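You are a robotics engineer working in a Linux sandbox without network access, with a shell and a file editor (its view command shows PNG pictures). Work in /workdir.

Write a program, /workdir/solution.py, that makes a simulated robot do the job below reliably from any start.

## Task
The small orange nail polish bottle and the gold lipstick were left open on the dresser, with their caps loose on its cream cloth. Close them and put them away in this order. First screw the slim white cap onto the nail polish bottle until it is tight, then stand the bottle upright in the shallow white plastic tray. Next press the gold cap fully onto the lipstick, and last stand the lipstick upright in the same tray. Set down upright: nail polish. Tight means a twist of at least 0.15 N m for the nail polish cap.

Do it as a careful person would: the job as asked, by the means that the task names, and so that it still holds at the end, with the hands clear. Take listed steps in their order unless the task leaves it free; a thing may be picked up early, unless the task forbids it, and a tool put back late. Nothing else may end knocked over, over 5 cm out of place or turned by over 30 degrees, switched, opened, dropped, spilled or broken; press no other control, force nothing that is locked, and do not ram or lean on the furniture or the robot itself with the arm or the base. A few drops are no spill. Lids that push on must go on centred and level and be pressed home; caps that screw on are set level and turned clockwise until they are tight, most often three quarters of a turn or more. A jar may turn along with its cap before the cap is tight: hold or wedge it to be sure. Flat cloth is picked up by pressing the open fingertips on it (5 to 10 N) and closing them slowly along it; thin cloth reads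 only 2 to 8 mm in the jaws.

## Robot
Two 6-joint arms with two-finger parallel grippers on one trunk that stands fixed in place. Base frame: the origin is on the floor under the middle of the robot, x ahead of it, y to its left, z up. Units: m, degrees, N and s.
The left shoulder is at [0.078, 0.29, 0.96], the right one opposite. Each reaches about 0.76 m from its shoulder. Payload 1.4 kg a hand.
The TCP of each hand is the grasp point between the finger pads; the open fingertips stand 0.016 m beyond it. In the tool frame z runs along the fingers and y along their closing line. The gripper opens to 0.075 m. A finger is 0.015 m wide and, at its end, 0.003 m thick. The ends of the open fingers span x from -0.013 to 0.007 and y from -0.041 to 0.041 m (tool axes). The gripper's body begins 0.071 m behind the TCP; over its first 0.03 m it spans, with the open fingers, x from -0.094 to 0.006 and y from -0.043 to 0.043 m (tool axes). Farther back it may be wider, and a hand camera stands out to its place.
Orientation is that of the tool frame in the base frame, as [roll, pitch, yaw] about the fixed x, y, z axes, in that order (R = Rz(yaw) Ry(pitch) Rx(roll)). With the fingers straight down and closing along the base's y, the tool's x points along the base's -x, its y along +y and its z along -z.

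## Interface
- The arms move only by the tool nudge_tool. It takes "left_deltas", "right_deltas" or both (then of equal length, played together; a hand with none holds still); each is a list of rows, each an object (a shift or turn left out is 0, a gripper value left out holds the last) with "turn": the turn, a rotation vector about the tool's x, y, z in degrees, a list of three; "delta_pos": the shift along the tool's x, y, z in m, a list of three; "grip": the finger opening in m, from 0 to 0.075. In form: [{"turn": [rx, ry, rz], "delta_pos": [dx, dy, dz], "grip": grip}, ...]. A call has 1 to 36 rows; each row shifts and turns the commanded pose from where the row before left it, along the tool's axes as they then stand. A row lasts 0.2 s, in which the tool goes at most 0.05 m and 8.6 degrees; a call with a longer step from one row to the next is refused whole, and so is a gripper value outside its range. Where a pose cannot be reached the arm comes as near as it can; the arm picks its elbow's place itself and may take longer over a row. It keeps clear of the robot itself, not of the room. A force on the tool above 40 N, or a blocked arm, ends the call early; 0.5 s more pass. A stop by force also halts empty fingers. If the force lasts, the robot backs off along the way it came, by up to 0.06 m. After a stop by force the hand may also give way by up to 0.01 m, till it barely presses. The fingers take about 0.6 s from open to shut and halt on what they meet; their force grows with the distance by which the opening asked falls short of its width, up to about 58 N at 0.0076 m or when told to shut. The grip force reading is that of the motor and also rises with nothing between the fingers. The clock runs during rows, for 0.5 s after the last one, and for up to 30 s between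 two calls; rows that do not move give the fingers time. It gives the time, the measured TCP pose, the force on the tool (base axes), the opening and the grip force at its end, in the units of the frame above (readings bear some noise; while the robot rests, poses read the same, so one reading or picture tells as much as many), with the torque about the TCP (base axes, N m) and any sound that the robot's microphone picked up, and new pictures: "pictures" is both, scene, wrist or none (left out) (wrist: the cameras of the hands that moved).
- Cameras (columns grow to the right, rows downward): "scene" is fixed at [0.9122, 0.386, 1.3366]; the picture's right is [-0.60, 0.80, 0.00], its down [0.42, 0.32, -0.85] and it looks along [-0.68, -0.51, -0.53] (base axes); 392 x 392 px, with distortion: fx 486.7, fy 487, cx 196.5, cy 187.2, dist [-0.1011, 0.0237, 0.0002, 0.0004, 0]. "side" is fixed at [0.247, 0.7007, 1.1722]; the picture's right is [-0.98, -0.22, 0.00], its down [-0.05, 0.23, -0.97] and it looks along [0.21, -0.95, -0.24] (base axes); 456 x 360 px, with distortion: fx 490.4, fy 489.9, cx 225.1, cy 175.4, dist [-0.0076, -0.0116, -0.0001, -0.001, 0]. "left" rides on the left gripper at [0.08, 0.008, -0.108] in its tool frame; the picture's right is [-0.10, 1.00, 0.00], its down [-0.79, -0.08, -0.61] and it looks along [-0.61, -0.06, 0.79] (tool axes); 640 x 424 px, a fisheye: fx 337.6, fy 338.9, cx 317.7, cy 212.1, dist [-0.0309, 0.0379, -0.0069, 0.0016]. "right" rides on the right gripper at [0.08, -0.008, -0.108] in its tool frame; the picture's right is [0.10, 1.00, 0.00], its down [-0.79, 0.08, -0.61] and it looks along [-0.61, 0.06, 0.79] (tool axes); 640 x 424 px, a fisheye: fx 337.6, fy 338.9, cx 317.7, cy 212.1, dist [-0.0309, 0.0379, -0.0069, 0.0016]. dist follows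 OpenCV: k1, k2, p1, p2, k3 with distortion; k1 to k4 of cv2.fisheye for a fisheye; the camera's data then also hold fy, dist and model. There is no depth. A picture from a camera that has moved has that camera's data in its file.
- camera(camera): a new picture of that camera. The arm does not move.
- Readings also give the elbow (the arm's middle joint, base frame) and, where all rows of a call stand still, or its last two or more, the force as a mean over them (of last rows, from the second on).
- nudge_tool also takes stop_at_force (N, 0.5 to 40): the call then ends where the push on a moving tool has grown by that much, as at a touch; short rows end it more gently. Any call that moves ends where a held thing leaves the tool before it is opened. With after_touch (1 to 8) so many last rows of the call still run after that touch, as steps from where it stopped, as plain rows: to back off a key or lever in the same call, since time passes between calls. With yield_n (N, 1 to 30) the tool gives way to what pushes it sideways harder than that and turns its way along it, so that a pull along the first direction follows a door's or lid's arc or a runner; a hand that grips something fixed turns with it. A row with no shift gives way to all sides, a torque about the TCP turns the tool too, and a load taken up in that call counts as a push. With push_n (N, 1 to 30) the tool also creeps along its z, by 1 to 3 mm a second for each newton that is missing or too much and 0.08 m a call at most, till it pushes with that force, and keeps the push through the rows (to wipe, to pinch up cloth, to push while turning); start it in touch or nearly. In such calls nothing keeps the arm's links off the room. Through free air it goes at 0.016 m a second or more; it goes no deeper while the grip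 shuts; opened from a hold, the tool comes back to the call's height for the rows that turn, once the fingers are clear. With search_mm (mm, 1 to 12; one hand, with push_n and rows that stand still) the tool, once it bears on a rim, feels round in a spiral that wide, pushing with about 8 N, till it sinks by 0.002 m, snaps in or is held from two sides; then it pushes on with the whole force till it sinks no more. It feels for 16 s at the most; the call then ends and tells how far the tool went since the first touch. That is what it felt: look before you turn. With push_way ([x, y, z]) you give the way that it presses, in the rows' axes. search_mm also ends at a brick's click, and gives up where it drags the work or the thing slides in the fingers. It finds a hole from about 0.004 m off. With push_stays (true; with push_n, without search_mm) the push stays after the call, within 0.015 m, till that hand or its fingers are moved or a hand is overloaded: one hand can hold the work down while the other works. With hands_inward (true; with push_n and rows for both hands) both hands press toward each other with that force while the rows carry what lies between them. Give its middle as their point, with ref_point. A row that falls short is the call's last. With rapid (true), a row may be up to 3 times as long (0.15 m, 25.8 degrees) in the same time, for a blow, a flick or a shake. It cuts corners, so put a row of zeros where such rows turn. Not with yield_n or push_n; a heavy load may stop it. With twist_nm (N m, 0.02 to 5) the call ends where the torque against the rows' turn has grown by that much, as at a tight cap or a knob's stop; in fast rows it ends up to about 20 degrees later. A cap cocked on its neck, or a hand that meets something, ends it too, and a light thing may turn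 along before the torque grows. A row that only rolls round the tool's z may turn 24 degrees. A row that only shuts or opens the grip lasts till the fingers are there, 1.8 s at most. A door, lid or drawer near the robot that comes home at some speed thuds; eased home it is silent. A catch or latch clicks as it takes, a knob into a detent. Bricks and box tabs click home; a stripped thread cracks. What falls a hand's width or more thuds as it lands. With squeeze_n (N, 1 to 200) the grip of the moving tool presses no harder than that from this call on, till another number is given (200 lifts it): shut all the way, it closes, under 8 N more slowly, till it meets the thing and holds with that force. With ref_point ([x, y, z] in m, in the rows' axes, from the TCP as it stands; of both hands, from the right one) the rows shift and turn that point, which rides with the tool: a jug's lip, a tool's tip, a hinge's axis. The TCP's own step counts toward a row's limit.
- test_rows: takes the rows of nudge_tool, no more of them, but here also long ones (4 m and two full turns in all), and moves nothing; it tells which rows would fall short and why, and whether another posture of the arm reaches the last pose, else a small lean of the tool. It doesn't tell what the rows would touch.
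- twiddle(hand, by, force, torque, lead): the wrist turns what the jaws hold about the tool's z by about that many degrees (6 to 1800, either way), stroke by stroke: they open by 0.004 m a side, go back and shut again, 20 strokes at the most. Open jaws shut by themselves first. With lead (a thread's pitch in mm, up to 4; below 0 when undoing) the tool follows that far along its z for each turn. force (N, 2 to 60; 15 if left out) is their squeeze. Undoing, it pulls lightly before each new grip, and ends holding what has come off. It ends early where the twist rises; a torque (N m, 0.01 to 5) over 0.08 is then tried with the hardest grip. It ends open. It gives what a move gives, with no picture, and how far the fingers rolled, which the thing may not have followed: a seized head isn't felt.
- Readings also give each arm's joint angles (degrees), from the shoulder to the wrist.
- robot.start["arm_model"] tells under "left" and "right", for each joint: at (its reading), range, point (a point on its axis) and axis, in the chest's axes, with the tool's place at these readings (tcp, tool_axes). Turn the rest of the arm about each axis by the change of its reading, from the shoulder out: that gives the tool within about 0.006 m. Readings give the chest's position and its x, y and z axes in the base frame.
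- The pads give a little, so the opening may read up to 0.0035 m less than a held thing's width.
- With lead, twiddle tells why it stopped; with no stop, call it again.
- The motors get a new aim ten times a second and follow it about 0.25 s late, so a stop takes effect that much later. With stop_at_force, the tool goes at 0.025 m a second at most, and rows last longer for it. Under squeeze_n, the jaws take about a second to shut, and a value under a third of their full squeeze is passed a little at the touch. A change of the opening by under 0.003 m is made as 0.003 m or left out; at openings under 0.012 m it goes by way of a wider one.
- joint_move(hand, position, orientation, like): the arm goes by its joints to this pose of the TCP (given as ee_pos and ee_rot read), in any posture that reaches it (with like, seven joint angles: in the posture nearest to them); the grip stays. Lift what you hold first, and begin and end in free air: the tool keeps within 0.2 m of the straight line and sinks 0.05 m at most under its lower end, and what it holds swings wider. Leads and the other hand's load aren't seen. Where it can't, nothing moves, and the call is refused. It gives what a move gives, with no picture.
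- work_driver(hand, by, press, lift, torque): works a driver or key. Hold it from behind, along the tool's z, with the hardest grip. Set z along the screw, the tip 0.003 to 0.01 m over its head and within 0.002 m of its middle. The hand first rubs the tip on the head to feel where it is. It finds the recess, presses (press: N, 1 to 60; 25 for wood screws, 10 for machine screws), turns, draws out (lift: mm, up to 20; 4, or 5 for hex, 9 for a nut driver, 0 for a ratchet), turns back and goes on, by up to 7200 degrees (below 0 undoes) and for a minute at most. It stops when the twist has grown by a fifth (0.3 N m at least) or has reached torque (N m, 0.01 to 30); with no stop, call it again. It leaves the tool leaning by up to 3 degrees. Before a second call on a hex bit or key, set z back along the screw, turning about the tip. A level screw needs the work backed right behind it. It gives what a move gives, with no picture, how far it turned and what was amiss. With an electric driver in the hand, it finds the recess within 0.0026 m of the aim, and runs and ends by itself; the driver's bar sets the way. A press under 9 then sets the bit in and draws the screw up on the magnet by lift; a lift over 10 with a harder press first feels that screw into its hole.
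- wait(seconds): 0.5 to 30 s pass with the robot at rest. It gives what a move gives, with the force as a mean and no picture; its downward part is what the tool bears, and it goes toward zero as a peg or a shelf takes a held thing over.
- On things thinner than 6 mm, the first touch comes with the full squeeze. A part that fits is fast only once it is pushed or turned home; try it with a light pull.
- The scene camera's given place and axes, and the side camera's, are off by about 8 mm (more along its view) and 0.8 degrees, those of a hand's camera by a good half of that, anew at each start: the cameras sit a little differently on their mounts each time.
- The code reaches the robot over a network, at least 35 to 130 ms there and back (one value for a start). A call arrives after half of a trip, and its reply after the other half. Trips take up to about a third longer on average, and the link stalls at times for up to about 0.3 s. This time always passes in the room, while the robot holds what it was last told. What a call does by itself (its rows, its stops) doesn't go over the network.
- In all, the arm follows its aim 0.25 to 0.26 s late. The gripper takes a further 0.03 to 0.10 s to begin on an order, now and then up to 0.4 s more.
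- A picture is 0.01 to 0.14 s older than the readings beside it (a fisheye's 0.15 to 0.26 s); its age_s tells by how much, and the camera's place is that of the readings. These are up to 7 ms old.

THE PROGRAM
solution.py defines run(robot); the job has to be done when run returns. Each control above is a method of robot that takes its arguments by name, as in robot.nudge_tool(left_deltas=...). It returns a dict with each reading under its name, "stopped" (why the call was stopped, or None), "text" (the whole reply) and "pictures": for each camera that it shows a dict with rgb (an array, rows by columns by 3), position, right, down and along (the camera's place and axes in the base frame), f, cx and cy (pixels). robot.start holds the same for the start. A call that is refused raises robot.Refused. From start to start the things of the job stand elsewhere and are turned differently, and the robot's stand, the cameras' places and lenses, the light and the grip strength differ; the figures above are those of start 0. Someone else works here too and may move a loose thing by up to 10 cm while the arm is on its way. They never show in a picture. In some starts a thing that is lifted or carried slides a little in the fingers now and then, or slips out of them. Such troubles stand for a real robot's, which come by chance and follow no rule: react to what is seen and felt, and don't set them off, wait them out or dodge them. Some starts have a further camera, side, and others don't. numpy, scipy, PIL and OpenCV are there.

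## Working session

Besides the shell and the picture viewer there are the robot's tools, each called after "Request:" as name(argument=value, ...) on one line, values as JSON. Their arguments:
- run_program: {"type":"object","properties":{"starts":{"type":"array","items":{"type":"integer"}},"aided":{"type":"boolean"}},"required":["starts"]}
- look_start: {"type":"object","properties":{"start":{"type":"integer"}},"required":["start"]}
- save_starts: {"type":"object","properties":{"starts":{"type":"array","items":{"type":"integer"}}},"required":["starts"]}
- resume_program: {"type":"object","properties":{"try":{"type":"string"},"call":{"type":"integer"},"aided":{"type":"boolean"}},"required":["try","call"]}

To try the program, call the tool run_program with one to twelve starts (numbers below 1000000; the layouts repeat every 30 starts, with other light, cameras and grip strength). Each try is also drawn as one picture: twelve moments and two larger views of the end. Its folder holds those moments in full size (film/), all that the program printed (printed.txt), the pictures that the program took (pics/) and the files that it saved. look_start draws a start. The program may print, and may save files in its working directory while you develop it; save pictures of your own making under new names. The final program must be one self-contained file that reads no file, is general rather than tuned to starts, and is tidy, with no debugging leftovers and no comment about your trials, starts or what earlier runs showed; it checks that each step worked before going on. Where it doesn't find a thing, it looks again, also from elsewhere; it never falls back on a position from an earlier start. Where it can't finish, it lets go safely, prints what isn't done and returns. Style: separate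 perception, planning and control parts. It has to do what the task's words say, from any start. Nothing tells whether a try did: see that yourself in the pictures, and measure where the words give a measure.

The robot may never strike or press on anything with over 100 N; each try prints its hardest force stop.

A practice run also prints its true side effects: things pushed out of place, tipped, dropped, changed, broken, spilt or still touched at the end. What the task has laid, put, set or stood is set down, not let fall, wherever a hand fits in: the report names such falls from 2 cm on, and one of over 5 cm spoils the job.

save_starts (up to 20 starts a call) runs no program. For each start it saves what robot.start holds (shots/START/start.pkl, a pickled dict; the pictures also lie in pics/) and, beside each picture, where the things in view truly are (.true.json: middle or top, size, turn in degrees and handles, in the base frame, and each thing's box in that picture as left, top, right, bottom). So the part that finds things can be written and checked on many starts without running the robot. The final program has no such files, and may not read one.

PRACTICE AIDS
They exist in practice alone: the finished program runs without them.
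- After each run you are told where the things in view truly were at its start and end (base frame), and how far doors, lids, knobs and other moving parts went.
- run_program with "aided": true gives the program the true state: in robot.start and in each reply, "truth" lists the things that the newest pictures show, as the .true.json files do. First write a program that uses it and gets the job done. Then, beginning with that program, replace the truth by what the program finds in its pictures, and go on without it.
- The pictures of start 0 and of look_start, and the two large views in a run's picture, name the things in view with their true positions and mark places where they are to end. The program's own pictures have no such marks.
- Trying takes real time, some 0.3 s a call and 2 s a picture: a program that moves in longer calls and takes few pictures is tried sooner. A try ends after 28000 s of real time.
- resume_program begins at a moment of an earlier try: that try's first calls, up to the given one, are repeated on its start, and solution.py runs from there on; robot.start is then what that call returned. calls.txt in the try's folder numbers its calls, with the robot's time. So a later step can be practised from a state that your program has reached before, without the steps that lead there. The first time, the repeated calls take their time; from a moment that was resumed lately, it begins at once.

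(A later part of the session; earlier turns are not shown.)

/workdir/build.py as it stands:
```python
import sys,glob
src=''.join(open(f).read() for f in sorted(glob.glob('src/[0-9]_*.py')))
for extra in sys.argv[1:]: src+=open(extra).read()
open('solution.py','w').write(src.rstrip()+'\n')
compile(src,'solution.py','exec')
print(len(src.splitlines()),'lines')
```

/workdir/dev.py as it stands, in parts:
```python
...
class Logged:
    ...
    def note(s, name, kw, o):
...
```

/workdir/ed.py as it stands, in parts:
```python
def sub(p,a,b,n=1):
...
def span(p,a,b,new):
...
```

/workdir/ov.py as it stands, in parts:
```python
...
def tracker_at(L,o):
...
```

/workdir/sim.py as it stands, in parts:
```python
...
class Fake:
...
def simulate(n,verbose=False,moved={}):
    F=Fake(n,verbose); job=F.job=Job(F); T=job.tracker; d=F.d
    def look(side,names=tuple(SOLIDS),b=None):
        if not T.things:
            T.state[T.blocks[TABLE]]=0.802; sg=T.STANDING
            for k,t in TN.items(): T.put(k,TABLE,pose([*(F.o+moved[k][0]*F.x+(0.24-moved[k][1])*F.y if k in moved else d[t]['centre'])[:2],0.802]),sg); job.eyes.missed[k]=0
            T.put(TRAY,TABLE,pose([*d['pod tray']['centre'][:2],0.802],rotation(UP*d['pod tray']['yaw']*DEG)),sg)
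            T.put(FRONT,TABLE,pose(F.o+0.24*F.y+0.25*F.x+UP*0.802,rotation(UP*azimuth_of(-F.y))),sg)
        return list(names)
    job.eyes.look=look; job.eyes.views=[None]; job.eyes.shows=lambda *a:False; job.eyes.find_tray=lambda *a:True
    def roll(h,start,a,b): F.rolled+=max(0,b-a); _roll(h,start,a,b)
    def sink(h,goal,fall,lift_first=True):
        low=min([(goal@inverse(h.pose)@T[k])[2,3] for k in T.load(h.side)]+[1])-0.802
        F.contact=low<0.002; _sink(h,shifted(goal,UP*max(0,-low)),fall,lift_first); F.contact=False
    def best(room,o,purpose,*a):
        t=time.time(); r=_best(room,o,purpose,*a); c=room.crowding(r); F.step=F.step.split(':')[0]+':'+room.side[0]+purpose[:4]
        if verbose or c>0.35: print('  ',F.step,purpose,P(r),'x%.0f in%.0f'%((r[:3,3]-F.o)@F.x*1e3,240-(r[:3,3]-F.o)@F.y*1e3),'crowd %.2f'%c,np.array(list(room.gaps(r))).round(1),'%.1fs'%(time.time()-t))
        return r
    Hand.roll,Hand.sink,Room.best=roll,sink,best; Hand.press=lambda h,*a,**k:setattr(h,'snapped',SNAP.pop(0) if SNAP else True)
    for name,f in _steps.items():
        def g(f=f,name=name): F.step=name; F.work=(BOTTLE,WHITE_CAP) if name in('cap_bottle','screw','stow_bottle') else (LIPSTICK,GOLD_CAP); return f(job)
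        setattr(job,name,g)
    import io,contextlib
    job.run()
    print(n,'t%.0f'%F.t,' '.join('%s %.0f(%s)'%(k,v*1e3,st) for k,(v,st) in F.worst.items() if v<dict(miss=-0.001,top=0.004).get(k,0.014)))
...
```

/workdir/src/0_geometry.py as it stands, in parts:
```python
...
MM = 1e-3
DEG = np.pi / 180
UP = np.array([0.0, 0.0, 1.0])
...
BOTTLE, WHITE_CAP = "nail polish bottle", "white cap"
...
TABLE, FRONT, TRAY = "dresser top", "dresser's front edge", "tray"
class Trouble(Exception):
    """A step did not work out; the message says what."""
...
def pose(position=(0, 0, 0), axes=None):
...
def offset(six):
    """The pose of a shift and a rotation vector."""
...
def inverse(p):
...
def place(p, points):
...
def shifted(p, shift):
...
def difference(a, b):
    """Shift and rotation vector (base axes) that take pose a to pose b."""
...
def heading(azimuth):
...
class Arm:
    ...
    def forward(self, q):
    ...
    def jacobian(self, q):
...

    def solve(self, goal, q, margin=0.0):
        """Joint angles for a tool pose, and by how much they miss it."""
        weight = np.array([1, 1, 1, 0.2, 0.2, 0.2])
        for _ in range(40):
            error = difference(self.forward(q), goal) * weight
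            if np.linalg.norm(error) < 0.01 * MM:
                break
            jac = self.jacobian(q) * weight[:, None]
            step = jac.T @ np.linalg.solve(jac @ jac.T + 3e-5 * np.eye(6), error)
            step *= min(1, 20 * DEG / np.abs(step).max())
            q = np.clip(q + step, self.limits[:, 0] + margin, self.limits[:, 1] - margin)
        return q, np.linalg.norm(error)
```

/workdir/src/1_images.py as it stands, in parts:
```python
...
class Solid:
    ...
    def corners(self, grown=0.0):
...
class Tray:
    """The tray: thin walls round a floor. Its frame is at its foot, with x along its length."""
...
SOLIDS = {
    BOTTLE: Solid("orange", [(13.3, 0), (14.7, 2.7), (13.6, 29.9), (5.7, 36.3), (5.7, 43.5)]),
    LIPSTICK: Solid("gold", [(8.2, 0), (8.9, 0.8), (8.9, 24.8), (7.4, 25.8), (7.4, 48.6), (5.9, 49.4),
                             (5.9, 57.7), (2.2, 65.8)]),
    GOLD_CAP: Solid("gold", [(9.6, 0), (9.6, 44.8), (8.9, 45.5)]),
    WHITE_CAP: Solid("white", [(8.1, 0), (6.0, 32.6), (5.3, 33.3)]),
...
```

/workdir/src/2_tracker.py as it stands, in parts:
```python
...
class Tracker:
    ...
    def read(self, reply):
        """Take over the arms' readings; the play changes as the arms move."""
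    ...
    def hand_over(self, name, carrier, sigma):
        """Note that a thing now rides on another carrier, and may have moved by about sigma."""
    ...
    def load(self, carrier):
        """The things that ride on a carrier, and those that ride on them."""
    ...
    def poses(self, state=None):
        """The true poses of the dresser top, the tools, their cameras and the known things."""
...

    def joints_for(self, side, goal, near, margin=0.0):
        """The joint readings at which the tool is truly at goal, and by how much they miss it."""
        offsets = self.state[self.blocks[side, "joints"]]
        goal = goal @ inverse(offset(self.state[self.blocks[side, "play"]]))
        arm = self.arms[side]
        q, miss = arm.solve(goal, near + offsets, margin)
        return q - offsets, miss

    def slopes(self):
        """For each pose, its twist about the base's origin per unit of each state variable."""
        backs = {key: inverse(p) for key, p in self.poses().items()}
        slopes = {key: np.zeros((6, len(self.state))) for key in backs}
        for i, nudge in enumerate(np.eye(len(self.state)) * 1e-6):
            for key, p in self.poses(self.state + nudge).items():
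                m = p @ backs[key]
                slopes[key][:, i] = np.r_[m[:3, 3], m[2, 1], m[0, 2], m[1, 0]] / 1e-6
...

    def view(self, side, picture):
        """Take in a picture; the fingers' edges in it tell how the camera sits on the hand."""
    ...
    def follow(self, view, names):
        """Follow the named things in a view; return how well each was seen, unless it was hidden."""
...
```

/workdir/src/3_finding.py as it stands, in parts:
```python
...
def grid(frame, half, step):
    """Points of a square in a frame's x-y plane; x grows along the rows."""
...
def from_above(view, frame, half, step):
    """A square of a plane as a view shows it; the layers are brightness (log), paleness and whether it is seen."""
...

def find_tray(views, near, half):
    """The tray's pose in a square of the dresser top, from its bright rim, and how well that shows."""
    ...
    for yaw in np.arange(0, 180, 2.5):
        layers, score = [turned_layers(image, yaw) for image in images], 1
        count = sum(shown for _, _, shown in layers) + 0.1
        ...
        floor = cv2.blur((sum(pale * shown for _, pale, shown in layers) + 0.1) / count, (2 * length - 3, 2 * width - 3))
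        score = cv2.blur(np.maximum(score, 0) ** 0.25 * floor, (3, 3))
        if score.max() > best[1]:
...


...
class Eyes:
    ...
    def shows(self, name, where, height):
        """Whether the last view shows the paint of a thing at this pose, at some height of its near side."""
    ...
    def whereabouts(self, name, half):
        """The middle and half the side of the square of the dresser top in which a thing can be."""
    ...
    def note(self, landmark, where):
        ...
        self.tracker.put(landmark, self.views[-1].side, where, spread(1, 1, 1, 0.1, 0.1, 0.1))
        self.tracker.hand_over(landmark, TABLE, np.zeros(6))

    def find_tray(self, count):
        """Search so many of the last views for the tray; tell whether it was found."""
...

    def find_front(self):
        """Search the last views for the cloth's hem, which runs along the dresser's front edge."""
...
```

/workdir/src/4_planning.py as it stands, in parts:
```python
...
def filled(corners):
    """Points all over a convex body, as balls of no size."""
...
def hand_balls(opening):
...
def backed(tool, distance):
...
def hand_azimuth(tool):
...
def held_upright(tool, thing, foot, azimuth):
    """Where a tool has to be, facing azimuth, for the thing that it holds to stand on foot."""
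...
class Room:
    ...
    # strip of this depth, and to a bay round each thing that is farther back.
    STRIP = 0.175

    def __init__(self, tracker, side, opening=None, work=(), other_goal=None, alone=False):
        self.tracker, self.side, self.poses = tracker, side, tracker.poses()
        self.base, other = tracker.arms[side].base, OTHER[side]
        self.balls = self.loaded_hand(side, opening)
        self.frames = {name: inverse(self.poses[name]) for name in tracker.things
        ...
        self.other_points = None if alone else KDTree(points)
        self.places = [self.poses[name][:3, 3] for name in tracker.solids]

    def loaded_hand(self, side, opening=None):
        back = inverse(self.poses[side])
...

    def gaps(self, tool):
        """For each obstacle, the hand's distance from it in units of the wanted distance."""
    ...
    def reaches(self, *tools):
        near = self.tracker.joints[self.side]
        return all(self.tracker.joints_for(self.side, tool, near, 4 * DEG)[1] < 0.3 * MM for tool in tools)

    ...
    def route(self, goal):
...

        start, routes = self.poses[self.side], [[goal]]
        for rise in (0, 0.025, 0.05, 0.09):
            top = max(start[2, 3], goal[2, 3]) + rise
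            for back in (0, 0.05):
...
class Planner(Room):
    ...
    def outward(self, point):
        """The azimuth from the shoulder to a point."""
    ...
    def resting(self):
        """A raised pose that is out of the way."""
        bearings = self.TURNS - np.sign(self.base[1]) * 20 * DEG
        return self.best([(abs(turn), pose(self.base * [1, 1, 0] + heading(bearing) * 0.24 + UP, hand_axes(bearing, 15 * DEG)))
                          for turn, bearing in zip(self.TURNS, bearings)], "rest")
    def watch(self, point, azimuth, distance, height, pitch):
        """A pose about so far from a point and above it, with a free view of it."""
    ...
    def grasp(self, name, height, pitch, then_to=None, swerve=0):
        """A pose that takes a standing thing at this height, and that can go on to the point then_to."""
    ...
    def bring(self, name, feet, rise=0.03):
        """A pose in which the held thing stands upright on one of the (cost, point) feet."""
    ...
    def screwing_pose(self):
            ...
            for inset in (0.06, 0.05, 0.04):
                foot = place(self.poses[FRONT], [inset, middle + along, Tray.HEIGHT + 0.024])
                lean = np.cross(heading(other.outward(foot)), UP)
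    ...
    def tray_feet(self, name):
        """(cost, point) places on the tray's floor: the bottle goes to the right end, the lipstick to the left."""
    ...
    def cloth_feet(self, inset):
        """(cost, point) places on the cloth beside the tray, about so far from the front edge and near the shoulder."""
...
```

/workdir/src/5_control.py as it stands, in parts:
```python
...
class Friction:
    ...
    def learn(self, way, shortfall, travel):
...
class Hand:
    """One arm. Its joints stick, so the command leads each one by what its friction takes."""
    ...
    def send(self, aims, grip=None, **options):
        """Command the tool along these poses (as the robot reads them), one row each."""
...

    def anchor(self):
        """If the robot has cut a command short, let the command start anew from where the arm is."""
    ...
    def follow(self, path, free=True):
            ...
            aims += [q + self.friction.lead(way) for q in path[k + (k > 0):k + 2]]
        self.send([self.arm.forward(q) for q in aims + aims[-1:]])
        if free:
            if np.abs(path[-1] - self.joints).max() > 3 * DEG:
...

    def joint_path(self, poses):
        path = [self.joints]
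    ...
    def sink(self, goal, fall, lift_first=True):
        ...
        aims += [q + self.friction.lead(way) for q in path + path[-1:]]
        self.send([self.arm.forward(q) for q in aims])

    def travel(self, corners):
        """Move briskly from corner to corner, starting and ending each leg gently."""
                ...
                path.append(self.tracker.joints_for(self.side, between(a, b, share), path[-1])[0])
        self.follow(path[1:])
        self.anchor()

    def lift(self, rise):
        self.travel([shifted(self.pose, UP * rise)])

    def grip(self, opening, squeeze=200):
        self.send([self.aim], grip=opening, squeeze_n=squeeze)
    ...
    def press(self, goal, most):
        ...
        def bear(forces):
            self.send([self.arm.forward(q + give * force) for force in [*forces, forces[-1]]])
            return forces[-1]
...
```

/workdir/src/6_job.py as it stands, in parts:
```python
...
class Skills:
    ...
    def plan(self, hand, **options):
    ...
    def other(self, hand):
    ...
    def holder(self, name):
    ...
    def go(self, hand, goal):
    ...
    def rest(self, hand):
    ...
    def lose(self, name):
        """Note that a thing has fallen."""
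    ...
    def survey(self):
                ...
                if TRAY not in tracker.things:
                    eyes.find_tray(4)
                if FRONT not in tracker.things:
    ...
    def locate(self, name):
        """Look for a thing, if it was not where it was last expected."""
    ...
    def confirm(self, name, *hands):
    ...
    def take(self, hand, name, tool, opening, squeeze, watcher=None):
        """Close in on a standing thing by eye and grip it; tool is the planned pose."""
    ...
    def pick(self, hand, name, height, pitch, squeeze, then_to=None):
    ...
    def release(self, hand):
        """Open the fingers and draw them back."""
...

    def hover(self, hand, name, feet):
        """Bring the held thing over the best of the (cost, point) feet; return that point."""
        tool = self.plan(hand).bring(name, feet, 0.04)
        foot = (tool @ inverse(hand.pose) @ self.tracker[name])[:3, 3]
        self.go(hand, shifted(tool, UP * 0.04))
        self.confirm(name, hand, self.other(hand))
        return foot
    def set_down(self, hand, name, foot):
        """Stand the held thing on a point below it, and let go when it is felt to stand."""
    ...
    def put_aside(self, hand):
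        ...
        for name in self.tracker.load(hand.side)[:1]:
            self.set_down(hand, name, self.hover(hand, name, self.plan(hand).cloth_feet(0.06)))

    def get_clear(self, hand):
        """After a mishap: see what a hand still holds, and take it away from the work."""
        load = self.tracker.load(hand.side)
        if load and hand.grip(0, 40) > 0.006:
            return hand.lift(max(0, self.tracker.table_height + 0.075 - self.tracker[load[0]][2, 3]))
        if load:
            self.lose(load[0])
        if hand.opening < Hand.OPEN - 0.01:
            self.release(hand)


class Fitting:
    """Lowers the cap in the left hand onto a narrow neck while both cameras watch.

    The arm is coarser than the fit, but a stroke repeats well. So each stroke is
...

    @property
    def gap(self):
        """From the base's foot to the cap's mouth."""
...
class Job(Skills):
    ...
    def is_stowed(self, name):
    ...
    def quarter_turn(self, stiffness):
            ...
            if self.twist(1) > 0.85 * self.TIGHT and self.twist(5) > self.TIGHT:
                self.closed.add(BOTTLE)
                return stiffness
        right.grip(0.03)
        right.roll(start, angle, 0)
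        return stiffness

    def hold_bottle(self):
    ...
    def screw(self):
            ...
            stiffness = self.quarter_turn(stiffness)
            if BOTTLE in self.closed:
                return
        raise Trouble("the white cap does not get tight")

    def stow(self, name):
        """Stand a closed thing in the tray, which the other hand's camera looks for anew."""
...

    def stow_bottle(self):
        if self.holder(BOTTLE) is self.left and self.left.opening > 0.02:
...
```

```bash
cd /workdir && python3 - <<'E'
from ed import *
# kinematics: limits apply to the readings
sub('g','''    def solve(self, goal, q, margin=0.0):
        """Joint angles for a tool pose, and by how much they miss it."""''','''    def within_limits(self, q, margin):
        return np.clip(q, self.limits[:, 0] + margin, self.limits[:, 1] - margin)

    def solve(self, goal, q, margin=0.0, offsets=0.0):
        """Joint readings for a tool pose, and by how much they miss it; the joints are off their readings by offsets."""''')
sub('g','difference(self.forward(q), goal)','difference(self.forward(q + offsets), goal)')
sub('g','self.jacobian(q) * weight','self.jacobian(q + offsets) * weight')
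sub('g','q = np.clip(q + step, self.limits[:, 0] + margin, self.limits[:, 1] - margin)','q = self.within_limits(q + step, margin)')
span('t','    def joints_for','    def slopes','''    def joints_for(self, side, goal, near, margin=2 * DEG):
        """The joint readings at which the tool is truly at goal, and by how much they miss it."""
        offsets, play = (self.state[self.blocks[side, part]] for part in ("joints", "play"))
        return self.arms[side].solve(goal @ inverse(offset(play)), near, margin, offsets)

''')
sub('p','near, 4 * DEG)[1]','near, self.JOINT_MARGINS)[1]')
sub('p','    STRIP = 0.175\n','    STRIP = 0.175\n    JOINT_MARGINS = np.array([5, 5, 5, 5, 10, 5]) * DEG\n')
sub('c','''    def anchor(self):''','''    def drive(self, aims):
        """Command the joints along these angles."""
        self.send([self.arm.forward(self.arm.within_limits(q, 1.5 * DEG)) for q in aims])

    def anchor(self):''')
sub('c','self.send([self.arm.forward(q) for q in aims + aims[-1:]])','self.drive(aims + aims[-1:])')
sub('c','self.send([self.arm.forward(q) for q in aims])','self.drive(aims)')
sub('c','self.send([self.arm.forward(q + give * force) for force in [*forces, forces[-1]]])','self.drive([q + give * force for force in [*forces, forces[-1]]])')
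span('c','        if free:','    def joint_path','''        if free and not self.adrift:
            miss = difference(self.arm.forward(self.joints), self.arm.forward(path[-1]))
            self.adrift = np.linalg.norm(miss[:3]) > 15 * MM or np.linalg.norm(miss[3:]) > 4 * DEG
            if self.adrift:
                raise Trouble(f"the {self.side} hand has met something")
            self.friction.learn(way, path[-1] - self.joints, np.abs(path[-1] - path[0]).max())

''')
sub('c','''        self.follow(path[1:])
        self.anchor()
''','''        self.follow(path[1:])
        self.anchor()

    def ease(self):
        """Stop pushing or twisting."""
        self.drive([self.joints] * 2)
''')
# tray
span('f','def find_tray(views','        layers, score','''def find_tray(views, near, reach, turn=90):
    """The tray's pose, within reach and so many degrees' turn of the pose near, and how well its bright rim shows."""
    step, half, centre, best = 2 * MM, reach + 0.105, shifted(near, UP * Tray.HEIGHT), (None, 0)
    images = [from_above(view, centre, half, step) for view in views]
    allowed = np.linalg.norm(grid(pose(), half, step), axis=-1) < reach
    length, width = np.round(Tray.HALF / step).astype(int)
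    for yaw in np.arange(-turn, turn + 1, 2.5):
''')
sub('f','score = cv2.blur(np.maximum(score, 0) ** 0.25 * floor, (3, 3))','score = cv2.blur(np.maximum(score, 0) ** 0.25 * floor, (3, 3)) * allowed')
E
cat > a15.py <<'E'
from ov import *
import re
rng=np.random.default_rng(0); F=[]
for r in sorted(glob.glob('runs/027*')):
    ns=sorted({int(x) for x in re.findall(r'\[(\d+)\]    tray [12]',open(r+'/trace.txt').read())})[:5]
    if not ns: continue
    L=load(r[5:]); by={l[0]:l for l in L}; row=[]; tr=None
    for n in ns:
        o=by[n][3]; (h,p),=o['pictures'].items(); T=tracker_at(L,o); v=T.view(h,p); T.follow(v,T.solids)
        if tr is None: tr=find_tray([v],T[TRAY],0.09,30)[0]; d=np.linalg.norm((tr-T[TRAY])[:2,3])
        row.append(find_tray([v],tr,0.014,5)[1])
        for _ in range(8): F.append(find_tray([v],shifted(tr,heading(rng.uniform(0,6.28))*rng.uniform(0.03,0.1)),0.014,5)[1])
    print(r[9:],'%.0f'%(d*1e3),np.round(row,2),end='; ')
print(len(F),np.percentile(F,[50,75,90,95,99]))
E
OMP_NUM_THREADS=1 python3 a15.py
```

```text
start0 6 [0.62 0.61 0.7  0.71]; start104 6 [0.65 0.62 0.69 0.61]; start128 3 [0.69 0.74 0.74 0.66]; start132 4 [0.72 0.59 0.71 0.6 ]; start135 4 [0.66 0.63 0.73 0.66]; start137 2 [0.62 0.7  0.74 0.69]; start138 4 [0.68 0.67 0.59 0.52 0.62]; start139 72 [0.75 0.64 0.71 0.7 ]; 264 [0.17 0.22 0.27 0.31 0.39]
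```

```bash
cd /workdir && python3 - <<'E'
from ed import *
span('f','    def find_tray(self, count):','    def find_front','''    def find_tray(self):
        """Search the last views for the tray; tell whether it was found."""
        near, half = self.whereabouts(TRAY, 0.22)
        where, score = find_tray(self.views, pose(near), half - 0.105)
        return score > 0.52 and self.note(TRAY, where)

    def sees_tray(self):
        """Whether the last view shows the tray about where it is expected."""
        where, score = find_tray(self.views[-1:], self.tracker[TRAY], 0.014, 5)
        return score > 0.42 and self.note(TRAY, where)

''')
sub('f','''        self.tracker.hand_over(landmark, TABLE, np.zeros(6))
''','''        self.tracker.hand_over(landmark, TABLE, np.zeros(6))
        return True
''')
sub('j','eyes.find_tray(4)','eyes.find_tray()')
span('j','    def stow(self','    def stow_bottle','''    def view_tray(self, watcher, name, turn):
        """Look at the tray from where the other hand will not need room to bring a thing."""
        planner, middle = self.plan(self.other(watcher), alone=True), place(self.tracker[TRAY], UP * Tray.HEIGHT)
        planner = self.plan(watcher, other_goal=shifted(planner.bring(name, planner.tray_feet(name)), UP * 0.04))
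        self.go(watcher, planner.watch(middle, planner.outward(middle) + turn, 0.13, 0.12, 30 * DEG))
        self.eyes.look(watcher.side)

    def stow(self, name):
        """Stand a closed thing in the tray, which the other hand's camera watches."""
        if not self.holder(name):
            self.lost.add(name)
            self.locate(name)
            if self.is_stowed(name):
                return
            self.pick(self.left, name, 0.058, 35 * DEG, 40, place(self.tracker[TRAY], UP * 0.1))
        hand = self.holder(name)
        watcher = self.other(hand)
        watcher.grip(Hand.OPEN)
        self.eyes.views = []
        self.view_tray(watcher, name, 0)
        if not self.eyes.sees_tray():
            for turn in (25 * DEG, -25 * DEG):
                self.view_tray(watcher, name, turn)
            if not self.eyes.find_tray():
                raise Trouble("cannot find the tray")
            self.view_tray(watcher, name, 0)
        foot = self.hover(hand, name, self.plan(hand).tray_feet(name))
        if not self.eyes.sees_tray():
            raise Trouble("the tray is not where it was")
        self.set_down(hand, name, foot)

    def pass_bottle(self):
        """The right hand takes the bottle by its tight cap, since the level left hand does not fit into the tray."""
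        left, right, bottle = self.left, self.right, self.tracker[BOTTLE]
        left.travel([held_upright(left.pose, bottle, bottle[:3, 3], hand_azimuth(left.pose))])
        planner = self.plan(right, opening=0.034, alone=True)
        self.take(right, BOTTLE, planner.grasp(WHITE_CAP, 0.02, 0, place(self.tracker[TRAY], UP * 0.1)), 0.034, 45)
        self.release(left)
        self.confirm(BOTTLE, right, left)

''')
sub('j','''                self.closed.add(BOTTLE)
                return stiffness
        right.grip(0.03)
        right.roll(start, angle, 0)
''','''                self.closed.add(BOTTLE)
                break
        right.ease()
        right.grip(0.03)
        right.roll(start, angle, 0)
''')
sub('j','''            if BOTTLE in self.closed:
                return
''','''            if BOTTLE in self.closed:
                return right.travel([backed(right.pose, 0.035)])
''')
span('j','    def get_clear','\n\nclass Fitting','''    def get_clear(self, hand):
        """After a mishap: see what a hand still holds, and take it away from the work."""
        tracker, load = self.tracker, self.tracker.load(hand.side)
        hand.anchor()
        if load and hand.grip(0, 45) > 0.006:
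            return hand.lift(max(0, tracker.table_height + 0.07 - tracker[load[0]][2, 3]))
        if load:
            self.lose(load[0])
        if any(np.linalg.norm(hand.pose[:3, 3] - tracker.middle(name)) < 0.04 for name in tracker.solids):
            self.release(hand)
        self.rest(hand)
''')
sub('t','''    @property
    def table_height''','''    def middle(self, name):
        return place(self[name], UP * SOLIDS[name].height / 2)

    @property
    def table_height''')
# routes leave room under a load
sub('p','''                                                self.loaded_hand''','',0) if False else None
sub('p','''        start, routes = self.poses[self.side], [[goal]]
''','''        start, routes = self.poses[self.side], [[goal]]
        self.balls = self.loaded_hand(self.side, sag=0.015)
''')
span('p','    def loaded_hand','    def gaps','''    def loaded_hand(self, side, opening=None, sag=0.0):
        """The balls of a hand and its load, which may slide down by sag."""
        back = inverse(shifted(self.poses[side], UP * sag))
        return np.vstack([hand_balls(opening or self.tracker.openings[side])] + [
            filled(place(back @ self.poses[name], SOLIDS[name].corners())) for name in self.tracker.load(side)])

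''')
sub('p','Tray.HEIGHT + 0.024','Tray.HEIGHT + 0.028')
sub('sim.py','job.eyes.find_tray=lambda *a:True','job.eyes.find_tray=job.eyes.sees_tray=lambda *a:True')
sub('sim.py',"        return list(names)","        job.eyes.views=[None]; return list(names)")
E
export OMP_NUM_THREADS=1; (python3 sim.py $(seq 0 14) > /tmp/s1.txt 2>&1 &  python3 sim.py $(seq 15 29) > /tmp/s2.txt 2>&1; wait); cat /tmp/s1.txt /tmp/s2.txt | grep -v '^Done' | grep -v 't... $' | cut -c1-200; python3 build.py dev.py x.py
```

```text
1 t221 flow 5(stow_lipstick:lbrin l(550 -103 956 az-40 p52))
2 t224 tray 12(cap_lipstick:rlook l(575 16 861 az-29 p52))
4 t222 flow 14(stow_lipstick:lbrin l(577 -22 885 az-32 p52))
5 t222 flow 11(survey:rrest r(288 -205 1004 az16 p12))
7 t223 tray 13(cap_lipstick:rlook l(532 1 861 az-32 p52))
8 t222 flow 12(cap_lipstick:rlook l(555 -26 926 az-33 p53))
9 t219 flow 13(stow_lipstick:lbrin l(582 -5 884 az-30 p52))
   screw:lhold hold the bottle (519 99 817 az-64 p85) x226 in88 crowd 1.13 [ 4.2  5.5  2.9 -0.1  4.7 11.7] 0.1s
11 t246 flow 12(stow_lipstick:lbrin l(541 10 906 az-32 p52))
12 t228 flow 13(stow_lipstick:lbrin l(552 -143 956 az-42 p56))
   screw:lhold hold the bottle (459 -6 817 az-90 p85) x163 in49 crowd 0.50 [ 5.8  8.5  0.4  0.7  6.2 13.2] 0.1s
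13 t224 flow 13(stow_lipstick:lbrin l(578 -77 884 az-36 p52)) tray 9(screw:rlook l(459 -6 817 az-90 p85))
15 t219 flow 11(stow_lipstick:lbrin l(572 3 905 az-31 p52))
16 t224 flow 6(stow_lipstick:lbrin l(537 -33 901 az-35 p52))
17 t221 flow 4(survey:rrest r(286 -218 1000 az20 p15))
18 t221 tray 13(cap_lipstick:rlook l(551 -58 862 az-36 p52))
22 t221 tray 14(cap_lipstick:rlook l(537 31 862 az-29 p52))
24 t220 flow 6(stow_lipstick:lbrin l(541 -62 893 az-37 p52))
25 t218 flow 7(cap_lipstick:rlook l(526 -51 927 az-37 p53)) tray 12(cap_lipstick:rlook l(524 -49 862 az-37 p52))
26 t223 flow 4(survey:rrest r(314 -234 1023 az1 p1))
27 t217 flow 13(stow_lipstick:lbrin l(571 2 905 az-31 p52))
28 t220 flow 13(stow_lipstick:lbrin l(545 -26 884 az-34 p52))
29 t221 flow 4(stow_lipstick:lbrin l(553 -43 956 az-35 p52))
1966 lines
```

```bash
cd /workdir && python3 - <<'E'
from ed import *
sub('p','np.sign(self.base[1]) * 20 * DEG','np.sign(self.base[1]) * 30 * DEG')
sub('p','heading(bearing) * 0.24 + UP','heading(bearing) * 0.19 + UP')
sub('p','[5, 5, 5, 5, 10, 5]','[4, 4, 4, 4, 6, 4]')
sub('p','for name in tracker.solids]\n\n    def loaded','for name in tracker.solids if name not in tracker.load(side)]\n\n    def loaded')
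sub('j','''    def hover(self, hand, name, feet):''','''    def hover(self, hand, name, feet, height):''')
sub('j','bring(name, feet, 0.04)','bring(name, feet, height)')
sub('j','''        self.go(hand, shifted(tool, UP * 0.04))
''','''        self.go(hand, shifted(tool, UP * height))
''')
sub('j','self.plan(hand).cloth_feet(0.06)))','self.plan(hand).cloth_feet(0.06), 0.025))')
sub('j','self.plan(hand).tray_feet(name))\n        if not self.eyes.sees','self.plan(hand).tray_feet(name), 0.055)\n        if not self.eyes.sees')
sub('j','planner.tray_feet(name)), UP * 0.04))','planner.tray_feet(name)), UP * 0.05))')
E
export OMP_NUM_THREADS=1; (python3 sim.py 1 5 11 12 16 17 2 > /tmp/s1.txt 2>&1 &  python3 sim.py 24 26 29 9 10 15 3 > /tmp/s2.txt 2>&1; wait); cat /tmp/s1.txt /tmp/s2.txt | grep -v '^Done' | cut -c1-200; python3 sim.py 9 10 11 v | grep 'offe\|stow_bottle:r\|hold'; python3 build.py dev.py x.py
```

```text
1 t221 
5 t218 
11 t222 
12 t225 
16 t224 flow 14(cap_lipstick:rlook l(568 -29 894 az-33 p52))
17 t220 
2 t222 tray 12(cap_lipstick:rlook l(575 16 861 az-29 p52))
24 t219 
26 t225 flow 4(survey:rrest r(313 -234 1023 az1 p1))
29 t221 
9 t221 
10 t221 
15 t223 
3 t224 
   screw:lhold hold the bottle (488 64 817 az-69 p85) x188 in66 crowd 0.08 [ 4.7  7.6  1.4  0.7  5.5 11.2] 0.0s
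   screw:loffe offer the cap (348 -67 879 az-28 p85) x-2 in43 crowd 0.00 [12.  18.5  1.2  6.6  4.4  3.2] 1.4s
   stow_bottle:rtake take the white cap (354 -70 925 az38 p4) x-0 in50 crowd 0.00 [10.5 16.7  3.  13.4  2.6 10. ] 0.0s
   stow_bottle:rbrin bring the nail polish bottle to its place (385 -89 875 az33 p4) x5 in85 crowd 0.01 [ 8.  14.8  1.4  1.7  0.9  9.6] 0.0s
   stow_bottle:rbrin bring the nail polish bottle to its place (385 -89 875 az33 p4) x5 in85 crowd 0.01 [ 8.  14.8  1.4  1.7  0.9  9.6  1.7] 0.1s
   screw:lhold hold the bottle (491 54 817 az-69 p85) x221 in51 crowd 0.08 [ 4.8  7.   2.8  0.7  5.2 11.3] 0.1s
   screw:loffe offer the cap (368 -80 880 az-40 p85) x40 in43 crowd 0.00 [ 9.  16.4  1.2  7.1  4.4  3.9] 0.6s
   stow_bottle:rtake take the white cap (373 -84 924 az35 p4) x40 in50 crowd 0.00 [ 8.7 15.   3.  13.3  2.6 10.9] 0.0s
   stow_bottle:rbrin bring the nail polish bottle to its place (377 -134 875 az40 p4) x5 in85 crowd 0.00 [ 7.3 14.8  1.4  1.7  1.1  9.5] 0.1s
   stow_bottle:rbrin bring the nail polish bottle to its place (377 -134 875 az40 p4) x5 in85 crowd 0.00 [ 7.3 14.8  1.4  1.7  1.1  9.5  1.6] 0.1s
   screw:lhold hold the bottle (518 99 817 az-57 p85) x225 in88 crowd 0.08 [ 4.4  5.6  2.8  0.7  4.8 10.4] 0.0s
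   screw:loffe offer the cap (401 35 880 az-67 p80) x99 in43 crowd 0.00 [ 8.  13.2  1.1  5.4  4.6  7.7] 4.4s
   stow_bottle:rtake take the white cap (407 31 924 az44 p16) x100 in50 crowd 0.00 [ 8.2 13.6  2.9 13.2  3.3 11.1] 0.1s
   stow_bottle:rbrin bring the nail polish bottle to its place (370 -63 875 az37 p16) x5 in86 crowd 0.00 [ 9.2 16.1  1.3  1.7  1.4  7.8] 0.0s
   stow_bottle:rbrin bring the nail polish bottle to its place (370 -63 875 az37 p16) x5 in86 crowd 0.00 [ 9.2 16.1  1.3  1.7  1.4  7.8  1.9] 0.1s
1966 lines
```

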